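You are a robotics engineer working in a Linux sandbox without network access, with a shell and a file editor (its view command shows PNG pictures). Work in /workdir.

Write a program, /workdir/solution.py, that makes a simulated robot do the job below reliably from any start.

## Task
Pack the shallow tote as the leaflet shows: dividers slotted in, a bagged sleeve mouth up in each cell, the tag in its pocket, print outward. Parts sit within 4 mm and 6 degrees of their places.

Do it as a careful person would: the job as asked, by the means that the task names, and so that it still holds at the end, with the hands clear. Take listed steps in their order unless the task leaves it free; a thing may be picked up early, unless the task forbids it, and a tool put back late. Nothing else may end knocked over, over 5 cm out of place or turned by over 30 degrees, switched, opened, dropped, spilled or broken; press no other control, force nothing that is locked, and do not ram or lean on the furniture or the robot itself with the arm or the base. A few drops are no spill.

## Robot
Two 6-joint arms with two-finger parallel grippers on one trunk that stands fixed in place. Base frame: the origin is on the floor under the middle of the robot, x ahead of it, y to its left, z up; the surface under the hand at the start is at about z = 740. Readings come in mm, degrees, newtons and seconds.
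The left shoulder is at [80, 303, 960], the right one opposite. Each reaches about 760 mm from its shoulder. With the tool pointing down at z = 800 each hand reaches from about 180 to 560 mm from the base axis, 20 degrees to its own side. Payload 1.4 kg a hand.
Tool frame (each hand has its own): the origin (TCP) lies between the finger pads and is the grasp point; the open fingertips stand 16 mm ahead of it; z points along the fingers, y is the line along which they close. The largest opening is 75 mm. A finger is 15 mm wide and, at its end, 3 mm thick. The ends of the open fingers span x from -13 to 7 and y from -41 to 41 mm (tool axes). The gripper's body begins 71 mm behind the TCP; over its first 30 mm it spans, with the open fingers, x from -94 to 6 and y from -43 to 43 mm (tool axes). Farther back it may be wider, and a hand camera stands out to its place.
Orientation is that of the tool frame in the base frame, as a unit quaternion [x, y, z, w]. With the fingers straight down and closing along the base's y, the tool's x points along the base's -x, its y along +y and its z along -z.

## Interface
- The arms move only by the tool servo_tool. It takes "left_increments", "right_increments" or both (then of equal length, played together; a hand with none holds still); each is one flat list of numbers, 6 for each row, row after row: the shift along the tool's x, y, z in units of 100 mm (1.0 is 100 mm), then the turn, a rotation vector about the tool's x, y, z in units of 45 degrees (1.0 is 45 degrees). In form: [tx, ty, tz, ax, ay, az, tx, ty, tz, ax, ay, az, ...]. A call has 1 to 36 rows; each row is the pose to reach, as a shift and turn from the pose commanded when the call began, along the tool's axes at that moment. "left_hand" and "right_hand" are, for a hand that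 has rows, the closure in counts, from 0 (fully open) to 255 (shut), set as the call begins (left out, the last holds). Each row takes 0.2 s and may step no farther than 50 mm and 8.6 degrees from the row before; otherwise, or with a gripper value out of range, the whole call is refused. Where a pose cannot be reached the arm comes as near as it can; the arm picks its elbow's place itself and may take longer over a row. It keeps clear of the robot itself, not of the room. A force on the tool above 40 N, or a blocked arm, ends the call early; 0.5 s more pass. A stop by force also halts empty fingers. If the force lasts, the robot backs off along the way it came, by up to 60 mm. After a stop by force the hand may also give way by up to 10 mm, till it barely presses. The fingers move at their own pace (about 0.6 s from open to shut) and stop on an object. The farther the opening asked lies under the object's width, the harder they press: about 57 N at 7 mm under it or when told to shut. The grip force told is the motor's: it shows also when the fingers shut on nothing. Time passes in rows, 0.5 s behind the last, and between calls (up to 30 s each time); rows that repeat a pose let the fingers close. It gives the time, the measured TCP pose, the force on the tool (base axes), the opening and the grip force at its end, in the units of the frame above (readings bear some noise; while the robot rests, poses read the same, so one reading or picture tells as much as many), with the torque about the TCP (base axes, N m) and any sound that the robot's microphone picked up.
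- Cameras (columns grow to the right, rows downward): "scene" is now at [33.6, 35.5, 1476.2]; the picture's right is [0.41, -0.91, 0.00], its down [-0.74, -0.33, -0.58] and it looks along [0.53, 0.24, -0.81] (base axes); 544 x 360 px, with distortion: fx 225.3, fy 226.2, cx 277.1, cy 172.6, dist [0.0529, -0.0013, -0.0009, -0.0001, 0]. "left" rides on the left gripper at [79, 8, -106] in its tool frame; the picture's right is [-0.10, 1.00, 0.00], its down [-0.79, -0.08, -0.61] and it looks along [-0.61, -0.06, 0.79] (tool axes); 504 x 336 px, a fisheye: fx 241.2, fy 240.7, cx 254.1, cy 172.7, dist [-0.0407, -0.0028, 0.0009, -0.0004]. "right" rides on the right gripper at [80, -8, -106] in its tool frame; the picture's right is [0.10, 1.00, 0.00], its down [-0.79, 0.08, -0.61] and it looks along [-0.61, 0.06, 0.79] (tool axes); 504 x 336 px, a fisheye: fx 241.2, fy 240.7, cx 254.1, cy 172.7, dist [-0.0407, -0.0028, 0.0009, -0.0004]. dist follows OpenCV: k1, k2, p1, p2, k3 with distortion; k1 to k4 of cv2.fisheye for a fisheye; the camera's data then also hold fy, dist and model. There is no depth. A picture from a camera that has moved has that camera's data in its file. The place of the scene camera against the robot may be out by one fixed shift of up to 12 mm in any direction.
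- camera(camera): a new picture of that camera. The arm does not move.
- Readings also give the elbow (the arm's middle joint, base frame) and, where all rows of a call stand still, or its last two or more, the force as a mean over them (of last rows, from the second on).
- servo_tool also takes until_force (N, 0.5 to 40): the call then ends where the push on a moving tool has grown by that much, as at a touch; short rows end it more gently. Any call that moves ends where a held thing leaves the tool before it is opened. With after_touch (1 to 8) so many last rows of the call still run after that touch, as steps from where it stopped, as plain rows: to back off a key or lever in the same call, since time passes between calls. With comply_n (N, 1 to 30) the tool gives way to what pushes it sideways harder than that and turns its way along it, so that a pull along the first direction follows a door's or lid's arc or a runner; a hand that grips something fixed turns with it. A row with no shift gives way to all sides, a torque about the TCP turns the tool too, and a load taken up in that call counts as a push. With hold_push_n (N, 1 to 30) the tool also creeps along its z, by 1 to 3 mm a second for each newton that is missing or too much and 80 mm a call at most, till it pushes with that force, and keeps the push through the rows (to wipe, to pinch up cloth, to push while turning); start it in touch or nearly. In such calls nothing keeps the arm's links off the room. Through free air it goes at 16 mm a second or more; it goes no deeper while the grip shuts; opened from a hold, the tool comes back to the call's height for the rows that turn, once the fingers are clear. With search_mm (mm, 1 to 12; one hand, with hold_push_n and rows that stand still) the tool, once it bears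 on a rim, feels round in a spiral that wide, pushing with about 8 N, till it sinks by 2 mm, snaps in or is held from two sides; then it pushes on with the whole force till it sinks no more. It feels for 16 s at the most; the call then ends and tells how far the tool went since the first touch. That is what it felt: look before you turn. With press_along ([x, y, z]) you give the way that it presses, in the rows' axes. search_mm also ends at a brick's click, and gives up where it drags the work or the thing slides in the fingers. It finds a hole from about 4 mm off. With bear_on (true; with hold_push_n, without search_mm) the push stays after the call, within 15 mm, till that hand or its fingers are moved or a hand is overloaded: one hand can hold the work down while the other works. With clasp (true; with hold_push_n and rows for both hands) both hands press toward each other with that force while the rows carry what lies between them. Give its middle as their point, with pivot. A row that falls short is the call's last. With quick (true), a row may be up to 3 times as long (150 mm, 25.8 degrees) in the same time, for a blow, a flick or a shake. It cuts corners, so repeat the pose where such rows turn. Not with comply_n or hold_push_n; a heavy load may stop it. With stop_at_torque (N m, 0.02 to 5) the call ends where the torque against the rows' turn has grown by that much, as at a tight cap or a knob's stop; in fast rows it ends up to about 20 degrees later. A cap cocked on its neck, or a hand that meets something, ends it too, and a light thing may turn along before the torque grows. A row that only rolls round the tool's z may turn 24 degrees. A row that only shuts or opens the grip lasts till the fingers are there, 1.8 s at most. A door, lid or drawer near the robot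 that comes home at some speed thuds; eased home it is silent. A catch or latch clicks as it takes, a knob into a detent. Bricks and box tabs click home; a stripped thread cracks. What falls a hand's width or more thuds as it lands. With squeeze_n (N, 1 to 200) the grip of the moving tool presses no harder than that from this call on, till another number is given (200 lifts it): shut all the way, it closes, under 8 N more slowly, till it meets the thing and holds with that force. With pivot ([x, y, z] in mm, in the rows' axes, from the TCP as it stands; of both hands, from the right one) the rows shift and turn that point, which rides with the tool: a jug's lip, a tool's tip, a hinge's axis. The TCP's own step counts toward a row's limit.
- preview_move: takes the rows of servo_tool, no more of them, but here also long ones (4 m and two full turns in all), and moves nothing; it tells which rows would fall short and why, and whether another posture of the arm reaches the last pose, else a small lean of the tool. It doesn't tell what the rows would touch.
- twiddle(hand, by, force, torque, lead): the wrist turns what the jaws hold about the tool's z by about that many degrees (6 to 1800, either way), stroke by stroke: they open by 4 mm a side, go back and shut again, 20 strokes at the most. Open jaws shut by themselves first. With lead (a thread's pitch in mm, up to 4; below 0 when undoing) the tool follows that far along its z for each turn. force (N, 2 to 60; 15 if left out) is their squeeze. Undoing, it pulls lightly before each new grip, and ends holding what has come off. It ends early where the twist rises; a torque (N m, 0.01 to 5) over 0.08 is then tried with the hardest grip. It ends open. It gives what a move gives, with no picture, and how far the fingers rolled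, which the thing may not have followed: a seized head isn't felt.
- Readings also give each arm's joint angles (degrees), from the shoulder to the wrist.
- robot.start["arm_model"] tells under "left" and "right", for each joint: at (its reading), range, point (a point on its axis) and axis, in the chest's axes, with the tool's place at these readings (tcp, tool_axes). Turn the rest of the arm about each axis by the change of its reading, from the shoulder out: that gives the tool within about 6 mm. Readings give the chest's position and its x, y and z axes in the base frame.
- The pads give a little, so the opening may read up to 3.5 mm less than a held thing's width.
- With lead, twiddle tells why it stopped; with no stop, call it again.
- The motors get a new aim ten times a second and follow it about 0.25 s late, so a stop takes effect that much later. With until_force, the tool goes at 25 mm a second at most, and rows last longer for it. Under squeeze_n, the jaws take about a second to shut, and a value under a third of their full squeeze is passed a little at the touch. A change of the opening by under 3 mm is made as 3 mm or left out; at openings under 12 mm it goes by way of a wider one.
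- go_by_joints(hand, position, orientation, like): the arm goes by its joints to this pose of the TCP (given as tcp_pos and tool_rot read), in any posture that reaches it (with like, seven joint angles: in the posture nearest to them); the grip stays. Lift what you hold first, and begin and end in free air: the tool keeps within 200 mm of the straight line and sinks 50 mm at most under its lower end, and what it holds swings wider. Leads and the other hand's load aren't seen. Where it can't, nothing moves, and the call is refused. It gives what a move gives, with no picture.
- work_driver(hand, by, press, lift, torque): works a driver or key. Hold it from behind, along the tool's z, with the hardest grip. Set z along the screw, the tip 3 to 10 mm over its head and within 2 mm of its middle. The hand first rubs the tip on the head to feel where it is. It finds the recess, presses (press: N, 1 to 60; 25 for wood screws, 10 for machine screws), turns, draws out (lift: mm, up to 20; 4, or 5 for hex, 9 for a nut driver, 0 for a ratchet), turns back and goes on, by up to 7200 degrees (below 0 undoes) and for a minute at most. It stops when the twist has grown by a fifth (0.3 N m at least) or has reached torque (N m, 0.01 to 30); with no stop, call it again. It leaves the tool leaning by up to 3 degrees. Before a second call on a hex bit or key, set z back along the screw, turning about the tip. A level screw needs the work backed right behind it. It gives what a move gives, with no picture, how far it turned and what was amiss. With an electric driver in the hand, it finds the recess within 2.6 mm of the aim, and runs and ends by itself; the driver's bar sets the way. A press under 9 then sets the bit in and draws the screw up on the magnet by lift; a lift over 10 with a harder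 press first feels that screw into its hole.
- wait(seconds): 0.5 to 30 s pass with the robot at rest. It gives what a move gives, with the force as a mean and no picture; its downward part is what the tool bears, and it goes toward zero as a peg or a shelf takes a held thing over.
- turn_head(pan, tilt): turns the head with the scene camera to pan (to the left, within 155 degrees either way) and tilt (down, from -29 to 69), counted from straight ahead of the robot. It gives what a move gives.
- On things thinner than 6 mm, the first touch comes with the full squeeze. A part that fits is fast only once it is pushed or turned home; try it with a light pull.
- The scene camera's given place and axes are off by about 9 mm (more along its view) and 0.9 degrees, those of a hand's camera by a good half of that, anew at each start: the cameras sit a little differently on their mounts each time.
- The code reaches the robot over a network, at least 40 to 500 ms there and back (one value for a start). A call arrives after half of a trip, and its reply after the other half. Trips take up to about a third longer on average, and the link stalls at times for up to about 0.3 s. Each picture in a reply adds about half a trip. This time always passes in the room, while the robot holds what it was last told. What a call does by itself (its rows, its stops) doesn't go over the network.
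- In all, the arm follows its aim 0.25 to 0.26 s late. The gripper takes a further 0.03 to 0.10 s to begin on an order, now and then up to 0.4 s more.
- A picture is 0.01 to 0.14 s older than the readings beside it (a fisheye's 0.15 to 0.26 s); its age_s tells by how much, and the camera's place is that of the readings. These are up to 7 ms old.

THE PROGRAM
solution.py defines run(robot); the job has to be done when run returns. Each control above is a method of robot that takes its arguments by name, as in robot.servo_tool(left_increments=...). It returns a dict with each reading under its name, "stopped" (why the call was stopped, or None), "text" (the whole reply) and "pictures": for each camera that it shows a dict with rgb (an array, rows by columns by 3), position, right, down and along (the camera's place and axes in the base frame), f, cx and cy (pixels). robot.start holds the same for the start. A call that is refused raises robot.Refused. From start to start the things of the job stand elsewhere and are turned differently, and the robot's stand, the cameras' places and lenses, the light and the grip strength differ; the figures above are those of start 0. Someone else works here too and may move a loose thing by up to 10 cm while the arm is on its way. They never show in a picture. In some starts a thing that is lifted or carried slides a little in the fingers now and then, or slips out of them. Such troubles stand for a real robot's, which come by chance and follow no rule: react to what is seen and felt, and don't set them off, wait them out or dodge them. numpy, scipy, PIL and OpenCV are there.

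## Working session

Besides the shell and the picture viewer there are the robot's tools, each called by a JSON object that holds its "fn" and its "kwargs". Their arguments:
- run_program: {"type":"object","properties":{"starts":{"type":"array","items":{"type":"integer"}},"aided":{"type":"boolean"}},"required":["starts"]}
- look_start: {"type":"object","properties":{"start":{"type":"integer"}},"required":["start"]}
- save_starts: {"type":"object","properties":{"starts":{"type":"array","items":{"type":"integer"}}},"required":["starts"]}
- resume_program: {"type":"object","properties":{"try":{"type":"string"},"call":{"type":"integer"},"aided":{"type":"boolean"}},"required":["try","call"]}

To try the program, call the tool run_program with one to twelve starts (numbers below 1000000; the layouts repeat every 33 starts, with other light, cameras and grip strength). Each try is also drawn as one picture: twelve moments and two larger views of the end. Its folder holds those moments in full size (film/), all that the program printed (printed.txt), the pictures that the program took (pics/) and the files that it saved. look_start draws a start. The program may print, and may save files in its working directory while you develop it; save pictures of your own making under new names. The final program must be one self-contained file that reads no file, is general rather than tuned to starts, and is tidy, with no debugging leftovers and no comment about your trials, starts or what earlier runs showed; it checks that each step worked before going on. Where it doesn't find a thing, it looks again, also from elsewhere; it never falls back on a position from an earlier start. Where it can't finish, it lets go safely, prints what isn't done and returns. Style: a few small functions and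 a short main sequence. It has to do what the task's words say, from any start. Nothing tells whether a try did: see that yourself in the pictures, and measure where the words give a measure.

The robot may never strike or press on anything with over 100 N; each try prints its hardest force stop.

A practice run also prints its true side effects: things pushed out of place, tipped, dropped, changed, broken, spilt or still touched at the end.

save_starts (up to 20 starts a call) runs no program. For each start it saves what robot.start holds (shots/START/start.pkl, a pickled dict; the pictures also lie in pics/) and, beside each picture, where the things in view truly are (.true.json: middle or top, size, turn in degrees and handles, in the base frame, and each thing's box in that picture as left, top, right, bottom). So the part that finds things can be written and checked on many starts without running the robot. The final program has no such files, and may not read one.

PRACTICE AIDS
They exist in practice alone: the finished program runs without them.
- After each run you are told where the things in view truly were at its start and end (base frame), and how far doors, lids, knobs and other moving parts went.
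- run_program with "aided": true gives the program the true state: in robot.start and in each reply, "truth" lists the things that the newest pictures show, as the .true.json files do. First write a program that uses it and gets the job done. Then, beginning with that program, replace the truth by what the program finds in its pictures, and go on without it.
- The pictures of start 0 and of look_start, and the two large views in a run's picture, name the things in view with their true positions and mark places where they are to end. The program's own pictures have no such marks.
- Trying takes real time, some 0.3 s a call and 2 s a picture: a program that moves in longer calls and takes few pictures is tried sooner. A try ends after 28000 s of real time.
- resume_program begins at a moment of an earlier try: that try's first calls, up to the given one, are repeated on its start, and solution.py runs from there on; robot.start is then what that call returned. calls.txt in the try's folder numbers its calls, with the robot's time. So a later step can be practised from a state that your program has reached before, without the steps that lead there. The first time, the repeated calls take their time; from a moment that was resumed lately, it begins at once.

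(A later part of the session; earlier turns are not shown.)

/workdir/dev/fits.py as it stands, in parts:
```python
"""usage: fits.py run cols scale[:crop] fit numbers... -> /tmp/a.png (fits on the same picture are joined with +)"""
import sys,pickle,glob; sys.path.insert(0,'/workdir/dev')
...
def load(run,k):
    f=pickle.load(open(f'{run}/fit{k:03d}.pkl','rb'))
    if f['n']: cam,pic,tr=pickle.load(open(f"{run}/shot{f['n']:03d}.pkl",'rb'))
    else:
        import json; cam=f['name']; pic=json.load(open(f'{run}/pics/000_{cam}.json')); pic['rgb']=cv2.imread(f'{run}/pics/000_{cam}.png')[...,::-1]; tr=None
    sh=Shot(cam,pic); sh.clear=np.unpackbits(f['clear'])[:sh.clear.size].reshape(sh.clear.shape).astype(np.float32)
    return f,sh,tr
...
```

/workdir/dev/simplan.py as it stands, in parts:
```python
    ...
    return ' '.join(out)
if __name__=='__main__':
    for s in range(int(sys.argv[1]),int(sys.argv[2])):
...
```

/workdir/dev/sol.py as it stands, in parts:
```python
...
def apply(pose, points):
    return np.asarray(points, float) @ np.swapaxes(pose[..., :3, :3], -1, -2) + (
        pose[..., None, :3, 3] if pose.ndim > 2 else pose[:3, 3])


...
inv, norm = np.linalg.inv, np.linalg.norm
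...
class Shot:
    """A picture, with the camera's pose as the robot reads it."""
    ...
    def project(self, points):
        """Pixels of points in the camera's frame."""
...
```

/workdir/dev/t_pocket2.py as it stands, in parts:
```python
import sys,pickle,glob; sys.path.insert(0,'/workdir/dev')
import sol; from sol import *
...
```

```bash
cd /workdir; cat runs/019_start55/printed.txt | cut -c1-200; python - <<'E'
import pickle,glob
for r in ('019_start55','022_start65'):
    last=None
    for p in sorted(glob.glob('/workdir/runs/'+r+'/shot*.pkl')):
        cam,pic,tr=pickle.load(open(p,'rb'))
        for t in tr or []:
            if t['tilt']>12 and 'sleeve' in t['name']:
                k=(tuple(t['centre']),t['tilt'])
                if k!=last: print(r,p[-7:-4],cam,k); last=k
E
sed -n '/== set_down step 0/,/== take_flat/p' runs/019_start55/log.txt | cut -c1-170 | head -40;  sed -n '/t233\] REPLY/,/t42[0-9]\]/p' runs/022_start65/log.txt | grep "==\|!!\|part\|grip" | cut -c1-170 | head -70
```

```text
t45 step 0 set_down what the left hand held has slipped out
t309 step 5 set_in_cell what the left hand held has slipped out
Stopped: no sleeve can be moved to a better place.
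Not in place: sleeve, tag
errors 0.2 0.2 0.9 0.9 1.9 1.1 0.4 0.6 3.4 0.7 2.4 67.1 395.3
calls 354 shots 136 clock 575.0 real 554
019_start55 024 scene ((388.0, 108.0, 755.0), 180)
019_start55 039 right ((314.0, 90.0, 755.0), 180)
022_start65 135 scene ((514.0, 328.0, 767.0), 41)
[19 t42] == set_down step 0
[20 t45] REPLY servo_tool stopped in row 8 (left hand): the held thing left the tool; the commanded pose is now the measured one | clock: 44.7 left_tcp_pos: [471 {}
[20 t45] mv l 14 [537 342 802] miss [-81.1 -112.3 71.4] [-0.1 0.1 -29.6] room 34 w 0.0 
[20 t45] !! set_down what the left hand held has slipped out
[20 t45] == recover step 0
[20 t45] == survey step 0
[21 t52] mv r 29 [135 -580 990] miss [2 -3.6 -2] [0 -0.1 -0.4] room 22 w 74.9 
[22 t57] mv l 22 [135 580 990] miss [1.5 1.7 4] [-0.1 -0.5 0.3] room 48 w 0.0 
[24 t58] f18 s tote ok 176 0.99/0.97 [1.4 8 -0.3 -0.1 0 0] m0.7 [542.5 114.2 275.4]
[24 t58] f19 s stand ok 350 0.64/0.64 [-1.3 -3.3 0.3 -0.1 0 0.1] m0.4 [513.5 -234.1 27.1]
[24 t58] == find_stray step 0
[25 t64] mv l 21 [478 238 885] miss [0.1 -0.5 -1] [0.1 -0.1 0.1] room 19 w 0.0 
[26 t64] f20 l tote ok 87 1.00/1.00 [4.1 -4.7 0.3 -0.3 -0.4 0.6] m1.6 [538.8 113 275.9]
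[26 t64] f21 l tote ok 57 0.61/0.51 [-0.2 0.1 -0.2 0.1 0 0] m0.6 [538.5 113.1 275.9]
[26 t64] f22 l part FAIL 23 0.14/0.14 [-6.2 -12 0.2 -0.5 0 0] m2.3 seat [0 0 0 0 0 0] err [130 53 4] tilt 0/0
[26 t64] == survey step 0
[27 t70] mv l 21 [135 580 990] miss [1.4 -1 0.2] [-0.2 0.5 -0.1] room 20 w 0.0 
[29 t72] f23 s tote ok 176 0.99/0.97 [1.5 7.8 -0.1 -0.1 0 0.1] m0.7 [538.4 113.2 275.8]
[29 t72] f24 s stand ok 394 0.72/0.66 [-1.6 -3.6 0.3 -0.1 0 -0.1] m0.4 [512.2 -236 27.4]
[29 t72] == plan_drag step 0
[29 t72] == drag_tote step 0
[30 t75] grip right 32.0 31.4
[31 t82] mv r 31 [509 -34 842] miss [2.3 2 0.9] [-0.3 0.2 0.1] room 41 w 31.4 
[32 t82] f25 r tote ok 125 1.00/1.00 [3.2 2.1 -0.1 0 -0.3 -0.4] m1.0 [538.8 113.9 275.8]
[32 t82] f26 r tote ok 60 0.57/0.54 [0.1 0.1 0.1 -0.2 0 0] m0.9 [539.1 114.4 275.8]
[33 t84] mv r 3 [510 -33 822] miss [0.7 -0.1 0.8] [-0.1 0 0.3] room 50 w 31.4 
[34 t86] mv r 4 [510 -33 792] miss [-1.2 0.5 1.3] [0 0.2 0] room 56 w 31.4 
[35 t87] grip right 0.0 11.5
[36 t90] mv r 9 [424 -67 792] miss [2.1 2 -1.3] [-0.2 -0.4 1.3] room 73 w 11.5 c
[37 t91] grip right 32.0 32.3
[38 t93] mv r 7 [426 -65 841] miss [-0.1 0.2 -2.3] [0.1 -0.1 -0.4] room 122 w 32.3 c
[39 t93] f27 r tote ok 86 0.99/0.98 [1.1 0.2 0 0 -0.1 0.2] m0.3 [438.8 85.4 -77.6]
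[39 t93] f28 r tote ok 55 0.53/0.52 [-0.6 0.4 -0.1 0 0 -0.2] m0.6 [439 85.9 -77.9]
[39 t93] == take_flat step 0
[132 t233] !! set_in_cell what the left hand held has slipped out
[132 t233] == recover step 4
[132 t233] == survey step 4
[135 t240] == find_stray step 4
[135 t240] == survey step 4
[137 t242] == take_sleeve step 4
[138 t244] grip left 70.0 70.4
[140 t250] f149 l part ok 99 0.66/0.61 [-0.6 -9.1 -0.4 0 0 0] m1.1 at [524.5 270.4 770] err [-4 -9 0] tilt 0/0
[142 t252] f150 l part ok 90 0.59/0.50 [0.4 -0.9 1.3 0.2 -0.1 0] m1.3 at [523.5 270 770.1] err [-4 -9 0] tilt 0/0
[144 t256] grip left 0.0 46.8
[144 t256] == set_in_cell step 4
[146 t259] f153 l part ok 91 0.72/0.71 [1.8 -0.1 0.3 0.1 -0.4 0] m0.9 seat [-2 -5.4 59.4 -0.8 0.8 -0.3] err [2 2 -1] tilt 2/1
[148 t262] f156 l part ok 41 0.64/0.58 [-0.2 0 0.1 0 -0.4 0] m0.5 seat [-2.9 -1.7 3.7 0 0.2 0.1] err [2 1 0] tilt 1/0
[153 t268] grip left 58.0 57.7
[154 t270] == check_seated step 4
[155 t270] f163 l part ok 88 0.62/0.60 [0.4 0.8 -0.1 0 0 0] m0.4 seat [0.4 0.8 -0.1 0 0 0] err [3 1 0] tilt 0/0
[155 t270] == take_sleeve step 5
[156 t272] grip left 70.0 69.8
[158 t275] f164 l part ok 113 0.66/0.49 [3.5 -13.1 -2.6 0.3 0.2 -0.1] m2.1 at [528.3 311.6 768.8] err [-2 -8 -1] tilt 0/0
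[160 t278] f165 l part ok 117 0.68/0.52 [-0.1 -0.9 0.3 0.2 -0.2 -0.1] m0.9 at [528 311 768.8] err [-2 -9 -1] tilt 0/0
[162 t282] grip left 0.0 47.1
[162 t282] == set_in_cell step 5
[164 t286] f168 l part ok 70 0.56/0.54 [0.7 -0.2 -0.4 0.1 -1.2 0.1] m1.1 seat [-4 -4.6 63.3 -0.1 0.1 0] err [2 0 -1] tilt 1/0
[166 t288] f171 l part ok 39 0.45/0.42 [-0.2 0 0 0 -0.1 0] m0.2 seat [-3.9 -0.5 1.6 -0.3 0.8 0.2] err [1 1 0] tilt 2/1
[169 t292] grip left 58.0 58.0
[170 t295] == check_seated step 5
[171 t295] f176 l part ok 92 0.61/0.46 [-1.1 0.7 -0.1 0 0 0] m0.5 seat [-1.1 0.6 -0.1 0 0 0] err [1 1 0] tilt 0/0
[171 t295] == survey step 6
[174 t304] == plan_drag step 6
[174 t304] == take_sleeve step 6
[175 t306] grip left 70.0 70.1
[177 t312] f179 l part FAIL W(4) 104 0.60/0.47 [48.5 -7.7 0.3 0.5 -0.2 0] m3.8 at [452 264 770] err [-60 1 0] tilt 0/0
[177 t312] f180 l part FAIL 4 0.02/0.00 [-3.5 2.8 -0.2 0 0 0] m0.5 at [452 264 770] err [-60 1 0] tilt 0/0
[177 t312] !! take_sleeve a sleeve is not where it was
[177 t312] == recover step 6
[177 t312] == survey step 6
[180 t318] == survey step 6
[182 t320] == plan_drag step 6
[182 t320] == take_sleeve step 6
[183 t322] grip left 70.0 70.1
[185 t328] f187 l part ok 112 0.66/0.58 [-2.3 -3 -0.3 0.2 0.1 0] m0.6 at [380.3 175.5 769.7] err [-3 -5 0] tilt 0/0
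[187 t330] f188 l part ok 112 0.66/0.61 [1 -1 1 0.2 -0.1 -0.2] m1.4 at [380 175.4 770] err [-3 -6 0] tilt 0/0
[189 t334] grip left 0.0 47.1
[189 t334] == set_down step 6
[192 t341] grip left 58.0 58.0
[193 t343] == plan_drag step 6
[193 t343] == drag_tote step 6
[194 t345] grip right 32.0 32.2
[199 t357] grip right 0.0 11.2
[201 t361] grip right 32.0 31.9
[203 t364] == take_sleeve step 6
[204 t366] grip left 70.0 69.8
[206 t369] f195 l part ok 109 0.64/0.64 [-9.1 -18.4 -0.6 0.2 0 0] m2.6 at [510.1 255 769.5] err [-2 -8 -1] tilt 0/0
[206 t369] !! take_sleeve there is no room for the fingers round a sleeve
[206 t369] == recover step 6
[206 t369] == survey step 6
[210 t382] == take_sleeve step 6
[211 t384] grip left 70.0 69.8
[213 t389] f200 l part ok 114 0.66/0.54 [-0.8 -0.8 0.3 -0.1 -0.2 0] m0.4 at [510.3 254 770.2] err [-2 -9 0] tilt 0/0
[215 t392] f201 l part ok 100 0.65/0.54 [0.4 0.1 0.2 -0.1 0 0] m0.4 at [510.2 254 770.2] err [-2 -9 0] tilt 0/0
[217 t396] grip left 0.0 46.8
[217 t396] == set_in_cell step 6
[219 t402] f204 l part ok 82 0.65/0.64 [-0.8 0 -0.3 0.1 -0.8 0] m0.7 seat [-7.2 -1.9 59.3 -0.4 0.7 -0.2] err [0 0 -1] tilt 1/1
[221 t405] f207 l part ok 46 0.46/0.44 [-0.4 -0.1 0.5 0 0 0] m0.5 seat [-2.7 -2.2 4.3 -0.2 0.7 -0.2] err [0 0 -1] tilt 1/1
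[226 t410] grip left 58.0 57.0
[227 t413] == check_seated step 6
[228 t413] f214 l part ok 87 0.57/0.55 [-0.3 -1.5 -0.2 0 0 0] m0.7 seat [-0.3 -1.5 -0.2 0 0 0] err [0 1 0] tilt 0/0
[228 t413] == take_sleeve step 7
[229 t414] grip left 70.0 69.8
[231 t419] f215 l part ok 118 0.69/0.58 [-2.2 0 -2.8 0.2 0.1 0] m1.3 at [499.1 389.5 768.7] err [-1 -6 -1] tilt 0/0
```

```bash
cd /workdir; cat > /tmp/crop.py <<'E'
import sys,pickle,glob; sys.path.insert(0,'/workdir/dev')
from sol import *
def crops(run,cond,maxn=12):
    out=[]
    for p in sorted(glob.glob('/workdir/runs/'+run+'/shot*.pkl')):
        cam,pic,tr=pickle.load(open(p,'rb'))
        for t in tr or []:
            if 'sleeve' in t['name'] and cond(t):
                sh=Shot(cam,pic); q=apply(inv(sh.told),np.array(t['centre'],float)); u=sh.project(q); r=int(pic['f']*55/norm(q))
                if 10<u[0]<pic['rgb'].shape[1]-10 and 10<u[1]<pic['rgb'].shape[0]-10 and q[2]>0:
                    c=cv2.getRectSubPix(pic['rgb'],(2*r,2*r),tuple(u.astype(float))); c=cv2.resize(c,(200,200),interpolation=cv2.INTER_CUBIC)
                    cv2.putText(c,f'{p[-7:-4]}{cam[0]} {t["tilt"]:.0f} d{norm(q):.0f}',(2,14),0,.45,(255,255,0),1); out.append((norm(q),c))
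    out.sort(key=lambda a:a[0]); return [c for _,c in out[:maxn]]
def sheet(cs,cols=6):
    cs=cs+[np.zeros_like(cs[0])]*(-len(cs)%cols); cv2.imwrite('/tmp/a.png',np.vstack([np.hstack(cs[i:i+cols]) for i in range(0,len(cs),cols)])[...,::-1])
if __name__=='__main__':
    sheet(crops('019_start55',lambda t:t['tilt']>100,12)+crops('019_start55',lambda t:t['tilt']<3 and t['centre'][2]==755,30)[::5]+crops('022_start65',lambda t:t['tilt']>30,6))
E
python /tmp/crop.py
```

```text
(no output)
```

View /tmp/a.png

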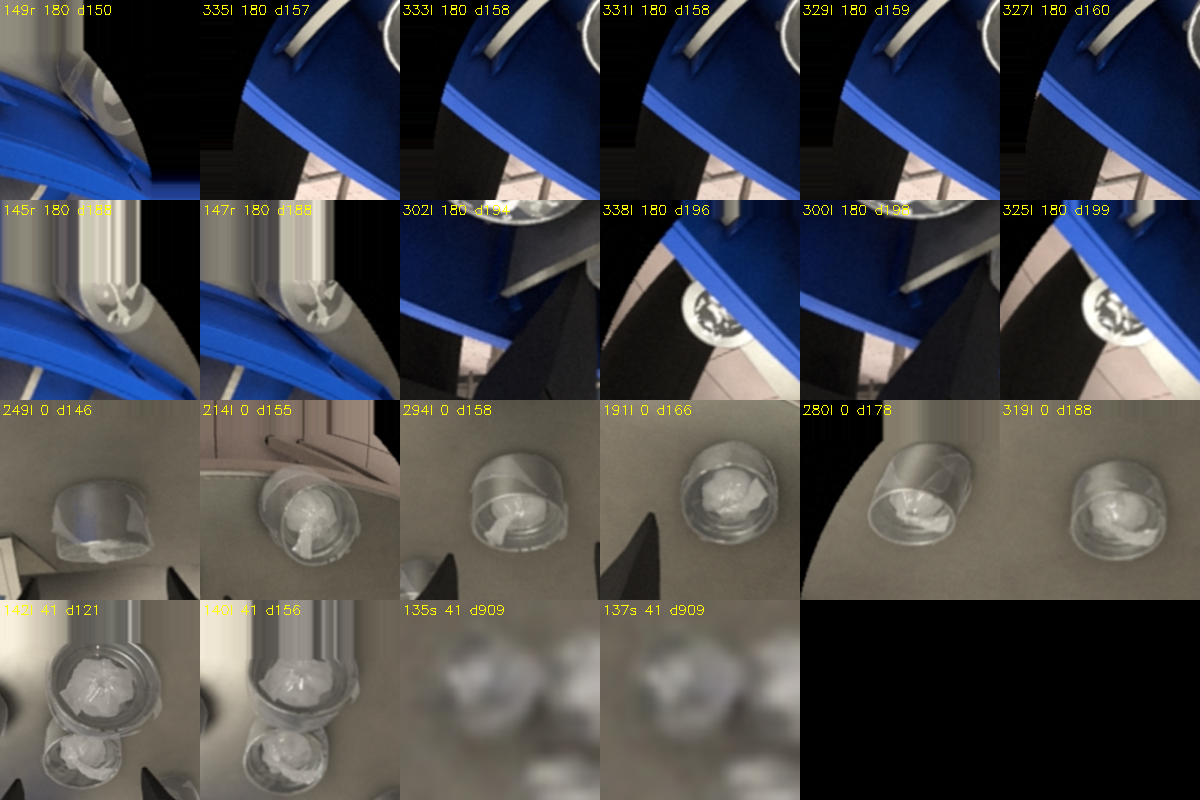

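{"fn": "run_program", "kwargs": {"starts": [93,66,68,69,71,72,73,74,75,76,79,80], "aided": true}}

```text
start 93: the program ran to its end; ended at 637 s after 381 calls; force stops 0; side effects: none; picture: runs/023_start93/film.png
truly, at the start (base frame, mm): shallow blue tote middle [496.0, 30.0, 770.0], turned 117.0 degrees; long divider middle [483.0, -218.0, 768.0], turned -5.0 degrees; cross divider middle [528.0, -270.0, 768.0], turned -5.0 degrees; cross divider middle [524.0, -318.0, 768.0], turned -5.0 degrees; cross divider middle [519.0, -366.0, 768.0], turned -5.0 degrees; green tote tag middle [358.0, -314.0, 783.0], turned -95.0 degrees; small bagged sleeve middle [484.0, 588.0, 755.0], turned -108.0 degrees; small bagged sleeve middle [440.0, 387.0, 755.0], turned 162.0 degrees; small bagged sleeve middle [504.0, 298.0, 755.0], turned -9.0 degrees; small bagged sleeve middle [316.0, 411.0, 755.0], turned -19.0 degrees; small bagged sleeve middle [714.0, 460.0, 755.0], turned 37.0 degrees; small bagged sleeve middle [629.0, 398.0, 755.0], turned 140.0 degrees; small bagged sleeve middle [631.0, 277.0, 755.0], turned 166.0 degrees; small bagged sleeve middle [390.0, 520.0, 755.0], turned -149.0 degrees; divider stand middle [474.0, -289.0, 753.0], turned -95.0 degrees
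truly, at the end (base frame, mm): shallow blue tote middle [478.0, 41.0, 770.0], turned 39.0 degrees; long divider middle [476.0, 45.0, 764.0], turned 39.0 degrees; cross divider middle [476.0, 45.0, 764.0], turned -51.0 degrees; cross divider middle [422.0, 1.0, 764.0], turned -51.0 degrees; cross divider middle [530.0, 88.0, 764.0], turned -51.0 degrees; green tote tag middle [541.0, -34.0, 785.0], turned 40.0 degrees; small bagged sleeve middle [422.0, 56.0, 759.0], turned 66.0 degrees; small bagged sleeve middle [422.0, -56.0, 759.0], turned 22.0 degrees; small bagged sleeve middle [474.0, 101.0, 759.0], turned -150.0 degrees; small bagged sleeve middle [478.0, -11.0, 759.0], turned 170.0 degrees; small bagged sleeve middle [532.0, 33.0, 759.0], turned -89.0 degrees; small bagged sleeve middle [585.0, 76.0, 759.0], turned 0.0 degrees; small bagged sleeve middle [369.0, 13.0, 759.0], turned 10.0 degrees; small bagged sleeve middle [527.0, 145.0, 759.0], turned 40.0 degrees; yellow grease tin middle [415.0, -795.0, 755.0], turned -100.0 degrees
errors 1.0 1.0 0.3 1.0 2.4 1.7 0.7 1.6 0.7 1.8 2.4 1.2 1.8
calls 381 shots 140 clock 636.5 real 642

start 66: the program ran to its end; ended at 579 s after 347 calls; force stops 0; side effects: none; picture: runs/023_start66/film.png
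truly, at the start (base frame, mm): shallow blue tote middle [538.0, 149.0, 770.0], turned 170.0 degrees; long divider middle [503.0, -108.0, 768.0], turned 8.0 degrees; cross divider middle [559.0, -148.0, 768.0], turned 8.0 degrees; cross divider middle [565.0, -196.0, 768.0], turned 8.0 degrees; cross divider middle [572.0, -243.0, 768.0], turned 8.0 degrees; green tote tag middle [403.0, -229.0, 783.0], turned -82.0 degrees; small bagged sleeve middle [574.0, 343.0, 755.0], turned 9.0 degrees; small bagged sleeve middle [411.0, 347.0, 755.0], turned 87.0 degrees; small bagged sleeve middle [525.0, 475.0, 755.0], turned -41.0 degrees; small bagged sleeve middle [335.0, 460.0, 755.0], turned 125.0 degrees; small bagged sleeve middle [419.0, 482.0, 755.0], turned 146.0 degrees; small bagged sleeve middle [649.0, 459.0, 755.0], turned 60.0 degrees; small bagged sleeve middle [530.0, 586.0, 755.0], turned 17.0 degrees; small bagged sleeve middle [322.0, 224.0, 755.0], turned -52.0 degrees; divider stand middle [510.0, -179.0, 753.0], turned -82.0 degrees
truly, at the end (base frame, mm): shallow blue tote middle [418.0, 90.0, 770.0], turned -78.0 degrees; long divider middle [422.0, 91.0, 764.0], turned 102.0 degrees; cross divider middle [423.0, 91.0, 764.0], turned 12.0 degrees; cross divider middle [409.0, 158.0, 764.0], turned 12.0 degrees; cross divider middle [437.0, 23.0, 764.0], turned 12.0 degrees; green tote tag middle [323.0, 70.0, 785.0], turned -78.0 degrees; small bagged sleeve middle [460.0, 134.0, 759.0], turned -54.0 degrees; small bagged sleeve middle [356.0, 184.0, 759.0], turned -7.0 degrees; small bagged sleeve middle [471.0, 66.0, 759.0], turned -119.0 degrees; small bagged sleeve middle [371.0, 116.0, 759.0], turned 17.0 degrees; small bagged sleeve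 middle [487.0, -2.0, 759.0], turned 53.0 degrees; small bagged sleeve middle [399.0, -20.0, 759.0], turned -48.0 degrees; small bagged sleeve middle [444.0, 202.0, 759.0], turned -67.0 degrees; small bagged sleeve middle [385.0, 49.0, 759.0], turned -116.0 degrees; yellow grease tin middle [415.0, -745.0, 755.0], turned -100.0 degrees; blue bearing box middle [370.0, -840.0, 751.0], turned -84.0 degrees
t251 step 4 set_in_cell what the left hand held has slipped out
errors 0.2 1.1 1.5 0.8 0.3 1.7 1.6 0.4 1.0 0.7 1.3 1.0 1.1
calls 347 shots 136 clock 578.4 real 578

start 68: the program ran to its end; ended at 740 s after 369 calls; force stops 0; side effects: none; picture: runs/023_start68/film.png
truly, at the start (base frame, mm): shallow blue tote middle [509.0, 57.0, 770.0], turned -13.0 degrees; long divider middle [521.0, -133.0, 768.0], turned -6.0 degrees; cross divider middle [566.0, -186.0, 768.0], turned -6.0 degrees; cross divider middle [561.0, -234.0, 768.0], turned -6.0 degrees; cross divider middle [556.0, -281.0, 768.0], turned -6.0 degrees; green tote tag middle [396.0, -228.0, 783.0], turned -96.0 degrees; small bagged sleeve middle [425.0, 351.0, 755.0], turned -158.0 degrees; small bagged sleeve middle [614.0, 304.0, 755.0], turned -88.0 degrees; small bagged sleeve middle [442.0, 435.0, 755.0], turned 99.0 degrees; small bagged sleeve middle [488.0, 267.0, 755.0], turned 11.0 degrees; small bagged sleeve middle [476.0, 533.0, 755.0], turned 82.0 degrees; small bagged sleeve middle [668.0, 523.0, 755.0], turned 151.0 degrees; small bagged sleeve middle [702.0, 246.0, 755.0], turned 19.0 degrees; small bagged sleeve middle [566.0, 408.0, 755.0], turned -136.0 degrees; divider stand middle [511.0, -204.0, 753.0], turned -96.0 degrees
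truly, at the end (base frame, mm): shallow blue tote middle [476.0, 112.0, 770.0], turned -81.0 degrees; long divider middle [479.0, 113.0, 764.0], turned -81.0 degrees; cross divider middle [479.0, 113.0, 764.0], turned 10.0 degrees; cross divider middle [468.0, 181.0, 764.0], turned 10.0 degrees; cross divider middle [491.0, 45.0, 764.0], turned 9.0 degrees; green tote tag middle [379.0, 96.0, 785.0], turned -80.0 degrees; small bagged sleeve middle [430.0, 140.0, 759.0], turned 106.0 degrees; small bagged sleeve middle [507.0, 221.0, 759.0], turned -153.0 degrees; small bagged sleeve middle [418.0, 208.0, 759.0], turned 4.0 degrees; small bagged sleeve middle [541.0, 16.0, 759.0], turned -58.0 degrees; small bagged sleeve middle [530.0, 86.0, 759.0], turned -13.0 degrees; small bagged sleeve middle [442.0, 71.0, 759.0], turned 42.0 degrees; small bagged sleeve middle [454.0, 2.0, 759.0], turned -46.0 degrees; small bagged sleeve middle [519.0, 153.0, 759.0], turned 144.0 degrees
t205 step 3 take_sleeve a sleeve is not where it was
errors 1.0 1.0 1.2 0.6 1.5 0.8 0.9 1.2 1.8 0.7 0.8 2.0 0.6
calls 369 shots 145 clock 739.5 real 740

start 69: the program ran to its end; ended at 594 s after 343 calls; force stops 0; side effects: none; picture: runs/023_start69/film.png
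truly, at the start (base frame, mm): shallow blue tote middle [448.0, 141.0, 770.0], turned -91.0 degrees; long divider middle [456.0, -104.0, 768.0], turned 5.0 degrees; cross divider middle [510.0, -148.0, 768.0], turned 5.0 degrees; cross divider middle [514.0, -196.0, 768.0], turned 5.0 degrees; cross divider middle [518.0, -243.0, 768.0], turned 5.0 degrees; green tote tag middle [350.0, -220.0, 783.0], turned -85.0 degrees; small bagged sleeve middle [300.0, 192.0, 755.0], turned -87.0 degrees; small bagged sleeve middle [321.0, 597.0, 755.0], turned 175.0 degrees; small bagged sleeve middle [367.0, 403.0, 755.0], turned 161.0 degrees; small bagged sleeve middle [453.0, 343.0, 755.0], turned 54.0 degrees; small bagged sleeve middle [483.0, 672.0, 755.0], turned -98.0 degrees; small bagged sleeve middle [259.0, 400.0, 755.0], turned -26.0 degrees; small bagged sleeve middle [608.0, 71.0, 755.0], turned 141.0 degrees; small bagged sleeve middle [524.0, 424.0, 755.0], turned -177.0 degrees; yellow grease tin middle [365.0, -695.0, 755.0], turned -100.0 degrees; divider stand middle [460.0, -176.0, 753.0], turned -85.0 degrees
truly, at the end (base frame, mm): shallow blue tote middle [405.0, 111.0, 770.0], turned -70.0 degrees; long divider middle [408.0, 112.0, 764.0], turned -70.0 degrees; cross divider middle [408.0, 112.0, 764.0], turned 20.0 degrees; cross divider middle [384.0, 177.0, 764.0], turned 20.0 degrees; cross divider middle [432.0, 47.0, 764.0], turned 20.0 degrees; green tote tag middle [312.0, 78.0, 785.0], turned -70.0 degrees; small bagged sleeve middle [462.0, 95.0, 759.0], turned 83.0 degrees; small bagged sleeve middle [486.0, 31.0, 759.0], turned 62.0 degrees; small bagged sleeve middle [356.0, 128.0, 759.0], turned 77.0 degrees; small bagged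 sleeve middle [331.0, 195.0, 759.0], turned -30.0 degrees; small bagged sleeve middle [414.0, 224.0, 759.0], turned 163.0 degrees; small bagged sleeve middle [379.0, 65.0, 759.0], turned 160.0 degrees; small bagged sleeve middle [404.0, -2.0, 759.0], turned 72.0 degrees; small bagged sleeve middle [437.0, 160.0, 759.0], turned 114.0 degrees; yellow grease tin middle [365.0, -695.0, 755.0], turned -100.0 degrees; blue bearing box middle [320.0, -790.0, 751.0], turned -84.0 degrees
errors 0.8 0.8 1.2 0.6 1.7 1.8 0.4 1.1 0.4 1.8 0.4 2.1 0.9
calls 343 shots 135 clock 593.9 real 607

start 71: the program ran to its end; ended at 627 s after 338 calls; force stops 0; side effects: none; picture: runs/023_start71/film.png
truly, at the start (base frame, mm): shallow blue tote middle [508.0, -46.0, 770.0], turned 6.0 degrees; long divider middle [514.0, -237.0, 768.0], turned 9.0 degrees; cross divider middle [570.0, -277.0, 768.0], turned 9.0 degrees; cross divider middle [577.0, -325.0, 768.0], turned 9.0 degrees; cross divider middle [584.0, -372.0, 768.0], turned 9.0 degrees; green tote tag middle [416.0, -360.0, 783.0], turned -81.0 degrees; small bagged sleeve middle [629.0, 154.0, 755.0], turned -166.0 degrees; small bagged sleeve middle [409.0, 317.0, 755.0], turned -57.0 degrees; small bagged sleeve middle [312.0, 299.0, 755.0], turned -100.0 degrees; small bagged sleeve middle [525.0, 177.0, 755.0], turned -177.0 degrees; small bagged sleeve middle [339.0, 505.0, 755.0], turned 116.0 degrees; small bagged sleeve middle [396.0, 415.0, 755.0], turned -29.0 degrees; small bagged sleeve middle [348.0, 161.0, 755.0], turned 152.0 degrees; small bagged sleeve middle [522.0, 371.0, 755.0], turned 112.0 degrees; divider stand middle [522.0, -309.0, 753.0], turned -81.0 degrees
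truly, at the end (base frame, mm): shallow blue tote middle [387.0, -12.0, 770.0], turned -89.0 degrees; long divider middle [391.0, -12.0, 764.0], turned -89.0 degrees; cross divider middle [391.0, -12.0, 764.0], turned 1.0 degrees; cross divider middle [390.0, 57.0, 764.0], turned 1.0 degrees; cross divider middle [393.0, -81.0, 764.0], turned 1.0 degrees; green tote tag middle [289.0, -13.0, 785.0], turned -89.0 degrees; small bagged sleeve middle [348.0, -116.0, 759.0], turned 106.0 degrees; small bagged sleeve middle [437.0, -115.0, 759.0], turned -130.0 degrees; small bagged sleeve middle [347.0, -47.0, 759.0], turned 157.0 degrees; small bagged sleeve middle [435.0, 92.0, 759.0], turned 95.0 degrees; small bagged sleeve middle [344.0, 92.0, 759.0], turned -17.0 degrees; small bagged sleeve middle [436.0, -45.0, 759.0], turned -117.0 degrees; small bagged sleeve middle [346.0, 21.0, 759.0], turned 139.0 degrees; small bagged sleeve middle [435.0, 22.0, 759.0], turned 10.0 degrees
errors 0.1 0.1 0.2 0.8 1.6 1.3 0.7 0.3 1.0 0.8 0.2 0.8 0.7
calls 338 shots 133 clock 627.0 real 615

start 72: the program ran to its end; ended at 710 s after 371 calls; force stops 0; side effects: none; picture: runs/023_start72/film.png
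truly, at the start (base frame, mm): shallow blue tote middle [425.0, 125.0, 770.0], turned 94.0 degrees; long divider middle [409.0, -128.0, 768.0], turned -5.0 degrees; cross divider middle [455.0, -180.0, 768.0], turned -5.0 degrees; cross divider middle [450.0, -228.0, 768.0], turned -5.0 degrees; cross divider middle [446.0, -275.0, 768.0], turned -5.0 degrees; green tote tag middle [285.0, -224.0, 783.0], turned -95.0 degrees; small bagged sleeve middle [262.0, 99.0, 755.0], turned -29.0 degrees; small bagged sleeve middle [194.0, 497.0, 755.0], turned -53.0 degrees; small bagged sleeve middle [236.0, 400.0, 755.0], turned -59.0 degrees; small bagged sleeve middle [360.0, 335.0, 755.0], turned -101.0 degrees; small bagged sleeve middle [366.0, 469.0, 755.0], turned 101.0 degrees; small bagged sleeve middle [277.0, 479.0, 755.0], turned 20.0 degrees; small bagged sleeve middle [207.0, 248.0, 755.0], turned 109.0 degrees; small bagged sleeve middle [219.0, 592.0, 755.0], turned -126.0 degrees; divider stand middle [400.0, -199.0, 753.0], turned -95.0 degrees; tote leaflet middle [656.0, 183.0, 873.0], turned -88.0 degrees
truly, at the end (base frame, mm): shallow blue tote middle [342.0, 117.0, 770.0], turned 31.0 degrees; long divider middle [340.0, 121.0, 764.0], turned -149.0 degrees; cross divider middle [340.0, 121.0, 764.0], turned -60.0 degrees; cross divider middle [281.0, 85.0, 764.0], turned -60.0 degrees; cross divider middle [400.0, 155.0, 764.0], turned -59.0 degrees; green tote tag middle [391.0, 33.0, 785.0], turned 31.0 degrees; small bagged sleeve middle [228.0, 106.0, 759.0], turned -13.0 degrees; small bagged sleeve middle [332.0, 64.0, 759.0], turned 36.0 degrees; small bagged sleeve middle [393.0, 100.0, 759.0], turned 91.0 degrees; small bagged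 sleeve middle [407.0, 211.0, 759.0], turned 109.0 degrees; small bagged sleeve middle [288.0, 141.0, 759.0], turned -79.0 degrees; small bagged sleeve middle [273.0, 29.0, 759.0], turned -178.0 degrees; small bagged sleeve middle [452.0, 135.0, 759.0], turned -12.0 degrees; small bagged sleeve middle [347.0, 177.0, 759.0], turned 24.0 degrees; yellow grease tin middle [265.0, -695.0, 755.0], turned -100.0 degrees; blue bearing box middle [220.0, -790.0, 751.0], turned -84.0 degrees
t278 step 4 set_in_cell what the left hand held has slipped out
errors 0.6 0.6 0.2 1.3 1.0 0.6 0.8 1.4 0.8 1.4 0.6 0.8 1.6
calls 371 shots 144 clock 709.4 real 732

start 73: the program ran to its end; ended at 670 s after 382 calls; force stops 0; side effects: none; picture: runs/023_start73/film.png
truly, at the start (base frame, mm): shallow blue tote middle [477.0, -46.0, 770.0], turned -92.0 degrees; long divider middle [458.0, -291.0, 768.0], turned -17.0 degrees; cross divider middle [492.0, -352.0, 768.0], turned -17.0 degrees; cross divider middle [479.0, -398.0, 768.0], turned -17.0 degrees; cross divider middle [465.0, -444.0, 768.0], turned -17.0 degrees; green tote tag middle [317.0, -361.0, 783.0], turned -107.0 degrees; small bagged sleeve middle [455.0, 356.0, 755.0], turned -24.0 degrees; small bagged sleeve middle [287.0, 82.0, 755.0], turned -158.0 degrees; small bagged sleeve middle [424.0, 173.0, 755.0], turned -21.0 degrees; small bagged sleeve middle [323.0, 176.0, 755.0], turned 44.0 degrees; small bagged sleeve middle [702.0, 244.0, 755.0], turned -121.0 degrees; small bagged sleeve middle [594.0, 188.0, 755.0], turned 54.0 degrees; small bagged sleeve middle [516.0, 230.0, 755.0], turned -87.0 degrees; small bagged sleeve middle [327.0, 319.0, 755.0], turned 39.0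 degrees; divider stand middle [435.0, -360.0, 753.0], turned -107.0 degrees
truly, at the end (base frame, mm): shallow blue tote middle [432.0, -3.0, 770.0], turned -114.0 degrees; long divider middle [435.0, -4.0, 764.0], turned 66.0 degrees; cross divider middle [434.0, -4.0, 764.0], turned -24.0 degrees; cross divider middle [462.0, 59.0, 764.0], turned -24.0 degrees; cross divider middle [407.0, -67.0, 764.0], turned -24.0 degrees; green tote tag middle [342.0, 38.0, 785.0], turned -114.0 degrees; small bagged sleeve middle [435.0, -117.0, 759.0], turned -135.0 degrees; small bagged sleeve middle [436.0, 109.0, 759.0], turned 150.0 degrees; small bagged sleeve middle [463.0, -52.0, 759.0], turned -43.0 degrees; small bagged sleeve middle [408.0, 46.0, 759.0], turned 142.0 degrees; small bagged sleeve middle [352.0, -81.0, 759.0], turned 112.0 degrees; small bagged sleeve middle [517.0, 73.0, 759.0], turned -29.0 degrees; small bagged sleeve middle [489.0, 9.0, 759.0], turned 165.0 degrees; small bagged sleeve middle [380.0, -17.0, 759.0], turned -73.0 degrees
t231 step 5 take_sleeve a sleeve is not where it was
t272 step 5 check_seated the sleeve is not in the middle of its seat
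errors 0.9 1.8 1.8 0.9 1.8 1.4 2.4 1.2 1.4 1.4 1.4 0.9 1.1
calls 382 shots 150 clock 669.8 real 707

start 74: the program ran to its end; ended at 609 s after 375 calls; force stops 0; side effects: none; picture: runs/023_start74/film.png
truly, at the start (base frame, mm): shallow blue tote middle [401.0, 100.0, 770.0], turned -90.0 degrees; long divider middle [431.0, -128.0, 768.0], turned -13.0 degrees; cross divider middle [469.0, -186.0, 768.0], turned -13.0 degrees; cross divider middle [458.0, -233.0, 768.0], turned -13.0 degrees; cross divider middle [446.0, -280.0, 768.0], turned -13.0 degrees; green tote tag middle [294.0, -205.0, 783.0], turned -103.0 degrees; small bagged sleeve middle [268.0, 329.0, 755.0], turned -54.0 degrees; small bagged sleeve middle [248.0, 60.0, 755.0], turned 98.0 degrees; small bagged sleeve middle [408.0, 345.0, 755.0], turned -122.0 degrees; small bagged sleeve middle [546.0, 427.0, 755.0], turned 152.0 degrees; small bagged sleeve middle [335.0, 455.0, 755.0], turned -157.0 degrees; small bagged sleeve middle [535.0, 504.0, 755.0], turned -76.0 degrees; small bagged sleeve middle [544.0, 312.0, 755.0], turned -126.0 degrees; small bagged sleeve middle [252.0, 605.0, 755.0], turned -15.0 degrees; divider stand middle [412.0, -198.0, 753.0], turned -103.0 degrees; yellow grease tin middle [315.0, -745.0, 755.0], turned -100.0 degrees
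truly, at the end (base frame, mm): shallow blue tote middle [414.0, 106.0, 770.0], turned -68.0 degrees; long divider middle [417.0, 108.0, 764.0], turned 112.0 degrees; cross divider middle [417.0, 108.0, 764.0], turned 22.0 degrees; cross divider middle [392.0, 172.0, 764.0], turned 22.0 degrees; cross divider middle [442.0, 44.0, 764.0], turned 22.0 degrees; green tote tag middle [322.0, 71.0, 785.0], turned -68.0 degrees; small bagged sleeve middle [389.0, 60.0, 759.0], turned 178.0 degrees; small bagged sleeve middle [363.0, 124.0, 759.0], turned 105.0 degrees; small bagged sleeve middle [497.0, 27.0, 759.0], turned 170.0 degrees; small bagged sleeve middle [420.0, 221.0, 759.0], turned 84.0 degrees; small bagged sleeve middle [337.0, 188.0, 759.0], turned 105.0 degrees; small bagged sleeve middle [414.0, -5.0, 759.0], turned -172.0 degrees; small bagged sleeve middle [446.0, 156.0, 759.0], turned -179.0 degrees; small bagged sleeve middle [471.0, 91.0, 759.0], turned -158.0 degrees; yellow grease tin middle [315.0, -745.0, 755.0], turned -100.0 degrees; blue bearing box middle [270.0, -840.0, 751.0], turned -84.0 degrees
t225 step 4 take_sleeve a sleeve is not where it was
errors 0.9 0.9 0.5 1.6 0.4 0.2 1.5 1.2 0.9 1.3 1.2 1.5 2.0
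calls 375 shots 150 clock 608.5 real 671

start 75: the program ran to its end; ended at 735 s after 436 calls; force stops 0; side effects: none; picture: runs/023_start75/film.png
truly, at the start (base frame, mm): shallow blue tote middle [411.0, -116.0, 770.0], turned -93.0 degrees; long divider middle [413.0, -316.0, 768.0], turned 2.0 degrees; cross divider middle [465.0, -362.0, 768.0], turned 2.0 degrees; cross divider middle [466.0, -410.0, 768.0], turned 2.0 degrees; cross divider middle [468.0, -458.0, 768.0], turned 2.0 degrees; green tote tag middle [302.0, -427.0, 783.0], turned -88.0 degrees; small bagged sleeve middle [446.0, 437.0, 755.0], turned 46.0 degrees; small bagged sleeve middle [232.0, 15.0, 755.0], turned 171.0 degrees; small bagged sleeve middle [275.0, 240.0, 755.0], turned 71.0 degrees; small bagged sleeve middle [366.0, 123.0, 755.0], turned -157.0 degrees; small bagged sleeve middle [357.0, 279.0, 755.0], turned 127.0 degrees; small bagged sleeve middle [469.0, 276.0, 755.0], turned 176.0 degrees; small bagged sleeve middle [540.0, 89.0, 755.0], turned 72.0 degrees; small bagged sleeve middle [258.0, 93.0, 755.0], turned -69.0 degrees; divider stand middle [413.0, -388.0, 753.0], turned -88.0 degrees
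truly, at the end (base frame, mm): shallow blue tote middle [387.0, -42.0, 770.0], turned -128.0 degrees; long divider middle [390.0, -45.0, 764.0], turned 52.0 degrees; cross divider middle [391.0, -45.0, 764.0], turned -38.0 degrees; cross divider middle [432.0, 10.0, 764.0], turned -38.0 degrees; cross divider middle [348.0, -99.0, 764.0], turned -38.0 degrees; green tote tag middle [310.0, 18.0, 785.0], turned -128.0 degrees; small bagged sleeve middle [403.0, -97.0, 759.0], turned -67.0 degrees; small bagged sleeve middle [291.0, -98.0, 759.0], turned 118.0 degrees; small bagged sleeve middle [335.0, -43.0, 759.0], turned 2.0 degrees; small bagged sleeve middle [361.0, -154.0, 759.0], turned 134.0 degrees; small bagged sleeve middle [421.0, 66.0, 759.0], turned -2.0 degrees; small bagged sleeve middle [446.0, -46.0, 759.0], turned 77.0 degrees; small bagged sleeve middle [489.0, 10.0, 759.0], turned -12.0 degrees; small bagged sleeve middle [376.0, 11.0, 759.0], turned -78.0 degrees; divider stand middle [413.0, -388.0, 753.0], turned -88.0 degrees
t351 step 7 check_seated the sleeve is not in the middle of its seat
t504 step 10 check_seated the sleeve is not in the middle of its seat
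t589 step 11 check_seated the sleeve is not in the middle of its seat
errors 0.6 1.0 0.6 0.4 0.3 1.4 2.3 0.3 2.2 0.9 1.7 1.0 0.6
calls 436 shots 168 clock 734.8 real 809

start 76: the program ran to its end; ended at 710 s after 391 calls; force stops 0; side effects: none; picture: runs/023_start76/film.png
truly, at the start (base frame, mm): shallow blue tote middle [555.0, 49.0, 770.0], turned 95.0 degrees; long divider middle [547.0, -225.0, 768.0], turned -7.0 degrees; cross divider middle [591.0, -279.0, 768.0], turned -7.0 degrees; cross divider middle [585.0, -326.0, 768.0], turned -7.0 degrees; cross divider middle [579.0, -374.0, 768.0], turned -7.0 degrees; green tote tag middle [420.0, -317.0, 783.0], turned -97.0 degrees; small bagged sleeve middle [400.0, 265.0, 755.0], turned 12.0 degrees; small bagged sleeve middle [381.0, 92.0, 755.0], turned -144.0 degrees; small bagged sleeve middle [321.0, 367.0, 755.0], turned -95.0 degrees; small bagged sleeve middle [568.0, 294.0, 755.0], turned 42.0 degrees; small bagged sleeve middle [450.0, 396.0, 755.0], turned 132.0 degrees; small bagged sleeve middle [361.0, 523.0, 755.0], turned -86.0 degrees; small bagged sleeve middle [351.0, 451.0, 755.0], turned -111.0 degrees; small bagged sleeve middle [637.0, 381.0, 755.0], turned 96.0 degrees; divider stand middle [536.0, -296.0, 753.0], turned -97.0 degrees
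truly, at the end (base frame, mm): shallow blue tote middle [448.0, 91.0, 770.0], turned 22.0 degrees; long divider middle [447.0, 95.0, 764.0], turned 22.0 degrees; cross divider middle [447.0, 95.0, 764.0], turned -68.0 degrees; cross divider middle [383.0, 68.0, 764.0], turned -68.0 degrees; cross divider middle [511.0, 120.0, 764.0], turned -68.0 degrees; green tote tag middle [486.0, 0.0, 785.0], turned 23.0 degrees; small bagged sleeve middle [368.0, 16.0, 759.0], turned 29.0 degrees; small bagged sleeve middle [397.0, 121.0, 759.0], turned 100.0 degrees; small bagged sleeve middle [496.0, 67.0, 759.0], turned -78.0 degrees; small bagged sleeve middle [334.0, 96.0, 759.0], turned -118.0 degrees; small bagged sleeve middle [460.0, 148.0, 759.0], turned -43.0 degrees; small bagged sleeve middle [526.0, 176.0, 759.0], turned 83.0 degrees; small bagged sleeve middle [432.0, 41.0, 759.0], turned -107.0 degrees; small bagged sleeve middle [557.0, 93.0, 759.0], turned 90.0 degrees; yellow grease tin middle [415.0, -795.0, 755.0], turned -100.0 degrees; blue bearing box middle [370.0, -890.0, 751.0], turned -84.0 degrees
t49 step 0 drag_tote the tote is not where it was
t506 step 10 set_in_cell what the left hand held has slipped out
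t554 step 11 set_down what the left hand held has slipped out
errors 0.6 0.6 1.0 0.8 1.2 2.2 2.0 1.1 2.0 0.9 1.0 2.7 1.2
calls 391 shots 155 clock 709.5 real 725

start 79: the program ran to its end; ended at 664 s after 386 calls; force stops 0; side effects: none; picture: runs/023_start79/film.png
truly, at the start (base frame, mm): shallow blue tote middle [513.0, -11.0, 770.0], turned 65.0 degrees; long divider middle [467.0, -247.0, 768.0], turned -1.0 degrees; cross divider middle [516.0, -296.0, 768.0], turned -1.0 degrees; cross divider middle [516.0, -344.0, 768.0], turned -1.0 degrees; cross divider middle [515.0, -392.0, 768.0], turned -1.0 degrees; green tote tag middle [350.0, -353.0, 783.0], turned -91.0 degrees; small bagged sleeve middle [396.0, 259.0, 755.0], turned 1.0 degrees; small bagged sleeve middle [433.0, 373.0, 755.0], turned 151.0 degrees; small bagged sleeve middle [310.0, 193.0, 755.0], turned -101.0 degrees; small bagged sleeve middle [323.0, 307.0, 755.0], turned -163.0 degrees; small bagged sleeve middle [658.0, 264.0, 755.0], turned 100.0 degrees; small bagged sleeve middle [479.0, 243.0, 755.0], turned -77.0 degrees; small bagged sleeve middle [572.0, 216.0, 755.0], turned 0.0 degrees; small bagged sleeve middle [633.0, 367.0, 755.0], turned 64.0 degrees; divider stand middle [463.0, -319.0, 753.0], turned -91.0 degrees
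truly, at the end (base frame, mm): shallow blue tote middle [392.0, -26.0, 770.0], turned 86.0 degrees; long divider middle [388.0, -26.0, 764.0], turned 86.0 degrees; cross divider middle [388.0, -25.0, 764.0], turned -4.0 degrees; cross divider middle [383.0, -94.0, 764.0], turned -4.0 degrees; cross divider middle [394.0, 43.0, 764.0], turned -4.0 degrees; green tote tag middle [489.0, -34.0, 785.0], turned 86.0 degrees; small bagged sleeve middle [352.0, 81.0, 759.0], turned -92.0 degrees; small bagged sleeve middle [347.0, 11.0, 759.0], turned 43.0 degrees; small bagged sleeve middle [426.0, -134.0, 759.0], turned -137.0 degrees; small bagged sleeve middle [430.0, -64.0, 759.0], turned 91.0 degrees; small bagged sleeve middle [435.0, 6.0, 759.0], turned -9.0 degrees; small bagged sleeve middle [342.0, -56.0, 759.0], turned -170.0 degrees; small bagged sleeve middle [338.0, -127.0, 759.0], turned -92.0 degrees; small bagged sleeve middle [441.0, 74.0, 759.0], turned -29.0 degrees
t436 step 10 set_down what the left hand held has slipped out
errors 0.3 0.7 0.6 1.2 1.8 1.3 1.3 1.1 1.7 0.8 0.5 1.6 1.5
calls 386 shots 153 clock 663.4 real 686

start 80: the program ran to its end; ended at 823 s after 407 calls; force stops 0; side effects: none; picture: runs/023_start80/film.png
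truly, at the start (base frame, mm): shallow blue tote middle [535.0, -31.0, 770.0], turned 88.0 degrees; long divider middle [487.0, -279.0, 768.0], turned 21.0 degrees; cross divider middle [551.0, -306.0, 768.0], turned 21.0 degrees; cross divider middle [568.0, -351.0, 768.0], turned 21.0 degrees; cross divider middle [585.0, -396.0, 768.0], turned 21.0 degrees; green tote tag middle [418.0, -420.0, 783.0], turned -69.0 degrees; small bagged sleeve middle [366.0, 129.0, 755.0], turned 83.0 degrees; small bagged sleeve middle [440.0, 281.0, 755.0], turned 17.0 degrees; small bagged sleeve middle [634.0, 306.0, 755.0], turned 41.0 degrees; small bagged sleeve middle [353.0, -47.0, 755.0], turned -73.0 degrees; small bagged sleeve middle [685.0, 395.0, 755.0], turned -109.0 degrees; small bagged sleeve middle [526.0, 302.0, 755.0], turned -123.0 degrees; small bagged sleeve middle [399.0, 461.0, 755.0], turned -143.0 degrees; small bagged sleeve middle [449.0, 190.0, 755.0], turned 115.0 degrees; divider stand middle [511.0, -348.0, 753.0], turned -69.0 degrees
truly, at the end (base frame, mm): shallow blue tote middle [448.0, 40.0, 770.0], turned 51.0 degrees; long divider middle [445.0, 42.0, 764.0], turned 51.0 degrees; cross divider middle [445.0, 43.0, 764.0], turned -39.0 degrees; cross divider middle [402.0, -11.0, 764.0], turned -39.0 degrees; cross divider middle [488.0, 96.0, 764.0], turned -39.0 degrees; green tote tag middle [525.0, -21.0, 785.0], turned 51.0 degrees; small bagged sleeve middle [413.0, -66.0, 759.0], turned 58.0 degrees; small bagged sleeve middle [431.0, 97.0, 759.0], turned 67.0 degrees; small bagged sleeve middle [543.0, 95.0, 759.0], turned 60.0 degrees; small bagged sleeve middle [344.0, -10.0, 759.0], turned -144.0 degrees; small bagged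 sleeve middle [500.0, 42.0, 759.0], turned -104.0 degrees; small bagged sleeve middle [388.0, 43.0, 759.0], turned -58.0 degrees; small bagged sleeve middle [476.0, 152.0, 759.0], turned 72.0 degrees; small bagged sleeve middle [458.0, -13.0, 759.0], turned -16.0 degrees; yellow grease tin middle [415.0, -845.0, 755.0], turned -100.0 degrees
t643 step 11 check_seated the sleeve is not in the middle of its seat
errors 0.5 0.5 0.5 0.3 0.9 0.9 1.1 0.7 1.1 0.7 1.4 2.0 1.1
calls 407 shots 152 clock 822.5 real 860
```

```bash
cd /workdir; rm -rf /tmp/src_v5; cp -r src /tmp/src_v5; cp -r src dev/src_v5; cat dev/build.py; python - <<'E'
import pickle
cam,pic,tr=pickle.load(open('/workdir/runs/022_start65/shot140.pkl','rb'))
print([t for t in tr if t['tilt']>20])
E
for r in runs/023*; do grep -A1 "held thing left" $r/log.txt | grep " mv \|REPLY" | cut -c1-90 | sed "s/^/$(basename $r) /"; done; grep -c "find_stray" runs/023*/log.txt | grep -v ":0"
```

```text
"""usage: build.py [extra dev files...]  -> /workdir/solution.py and /workdir/dev/sol.py (importable, no extras)"""
import sys,glob
body=''.join(open(f).read() for f in sorted(glob.glob('/workdir/src/[a-z]_*.py')))
open('/workdir/dev/sol.py','w').write(body)
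if sys.argv[1:]!=['-']:
    open('/workdir/solution.py','w').write(body+''.join('\n\n'+open('/workdir/dev/'+f).read() for f in sys.argv[1:]))
[{'name': 'small bagged sleeve', 'centre': [514.0, 328.0, 767.0], 'size': [48.0, 48.0, 30.0], 'yaw': -144.0, 'tilt': 41, 'foot_top_z': [735.0, 799.0]}]
023_start66 [148 t251] REPLY servo_tool stopped in row 4 (left hand): the held thing left the tool; th
023_start66 [148 t251] mv l 18 [438 202 843] miss [83.1 384.4 30.1] [-39.1 0.2 -83.1] room 29 w 0.0 
023_start72 [148 t278] REPLY servo_tool stopped in row 5 (left hand): the held thing left the tool; th
023_start72 [148 t278] mv l 9 [392 -5 845] miss [-96.3 -13.7 29] [-0.2 -0.2 -9.3] room 22 w 0.0 
023_start76 [285 t506] REPLY servo_tool stopped in row 4 (left hand): the held thing left the tool; th
023_start76 [285 t506] mv l 17 [504 46 843] miss [-146.4 299.9 31.5] [-7.1 -0.5 -23.6] room 25 w 0.0 
023_start76 [315 t554] REPLY servo_tool stopped in row 4 (left hand): the held thing left the tool; th
023_start76 [315 t554] mv l 9 [551 360 802] miss [108.1 -8.8 78.6] [-0.3 -1.6 0] room 56 w 0.0 
023_start79 [266 t436] REPLY servo_tool stopped in row 5 (left hand): the held thing left the tool; th
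023_start79 [266 t436] mv l 8 [550 278 800] miss [39.4 -2.6 72.9] [0.1 0.3 0.1] room 65 w 0.0 
runs/023_start66/log.txt:1
runs/023_start72/log.txt:1
runs/023_start76/log.txt:2
runs/023_start79/log.txt:1
```

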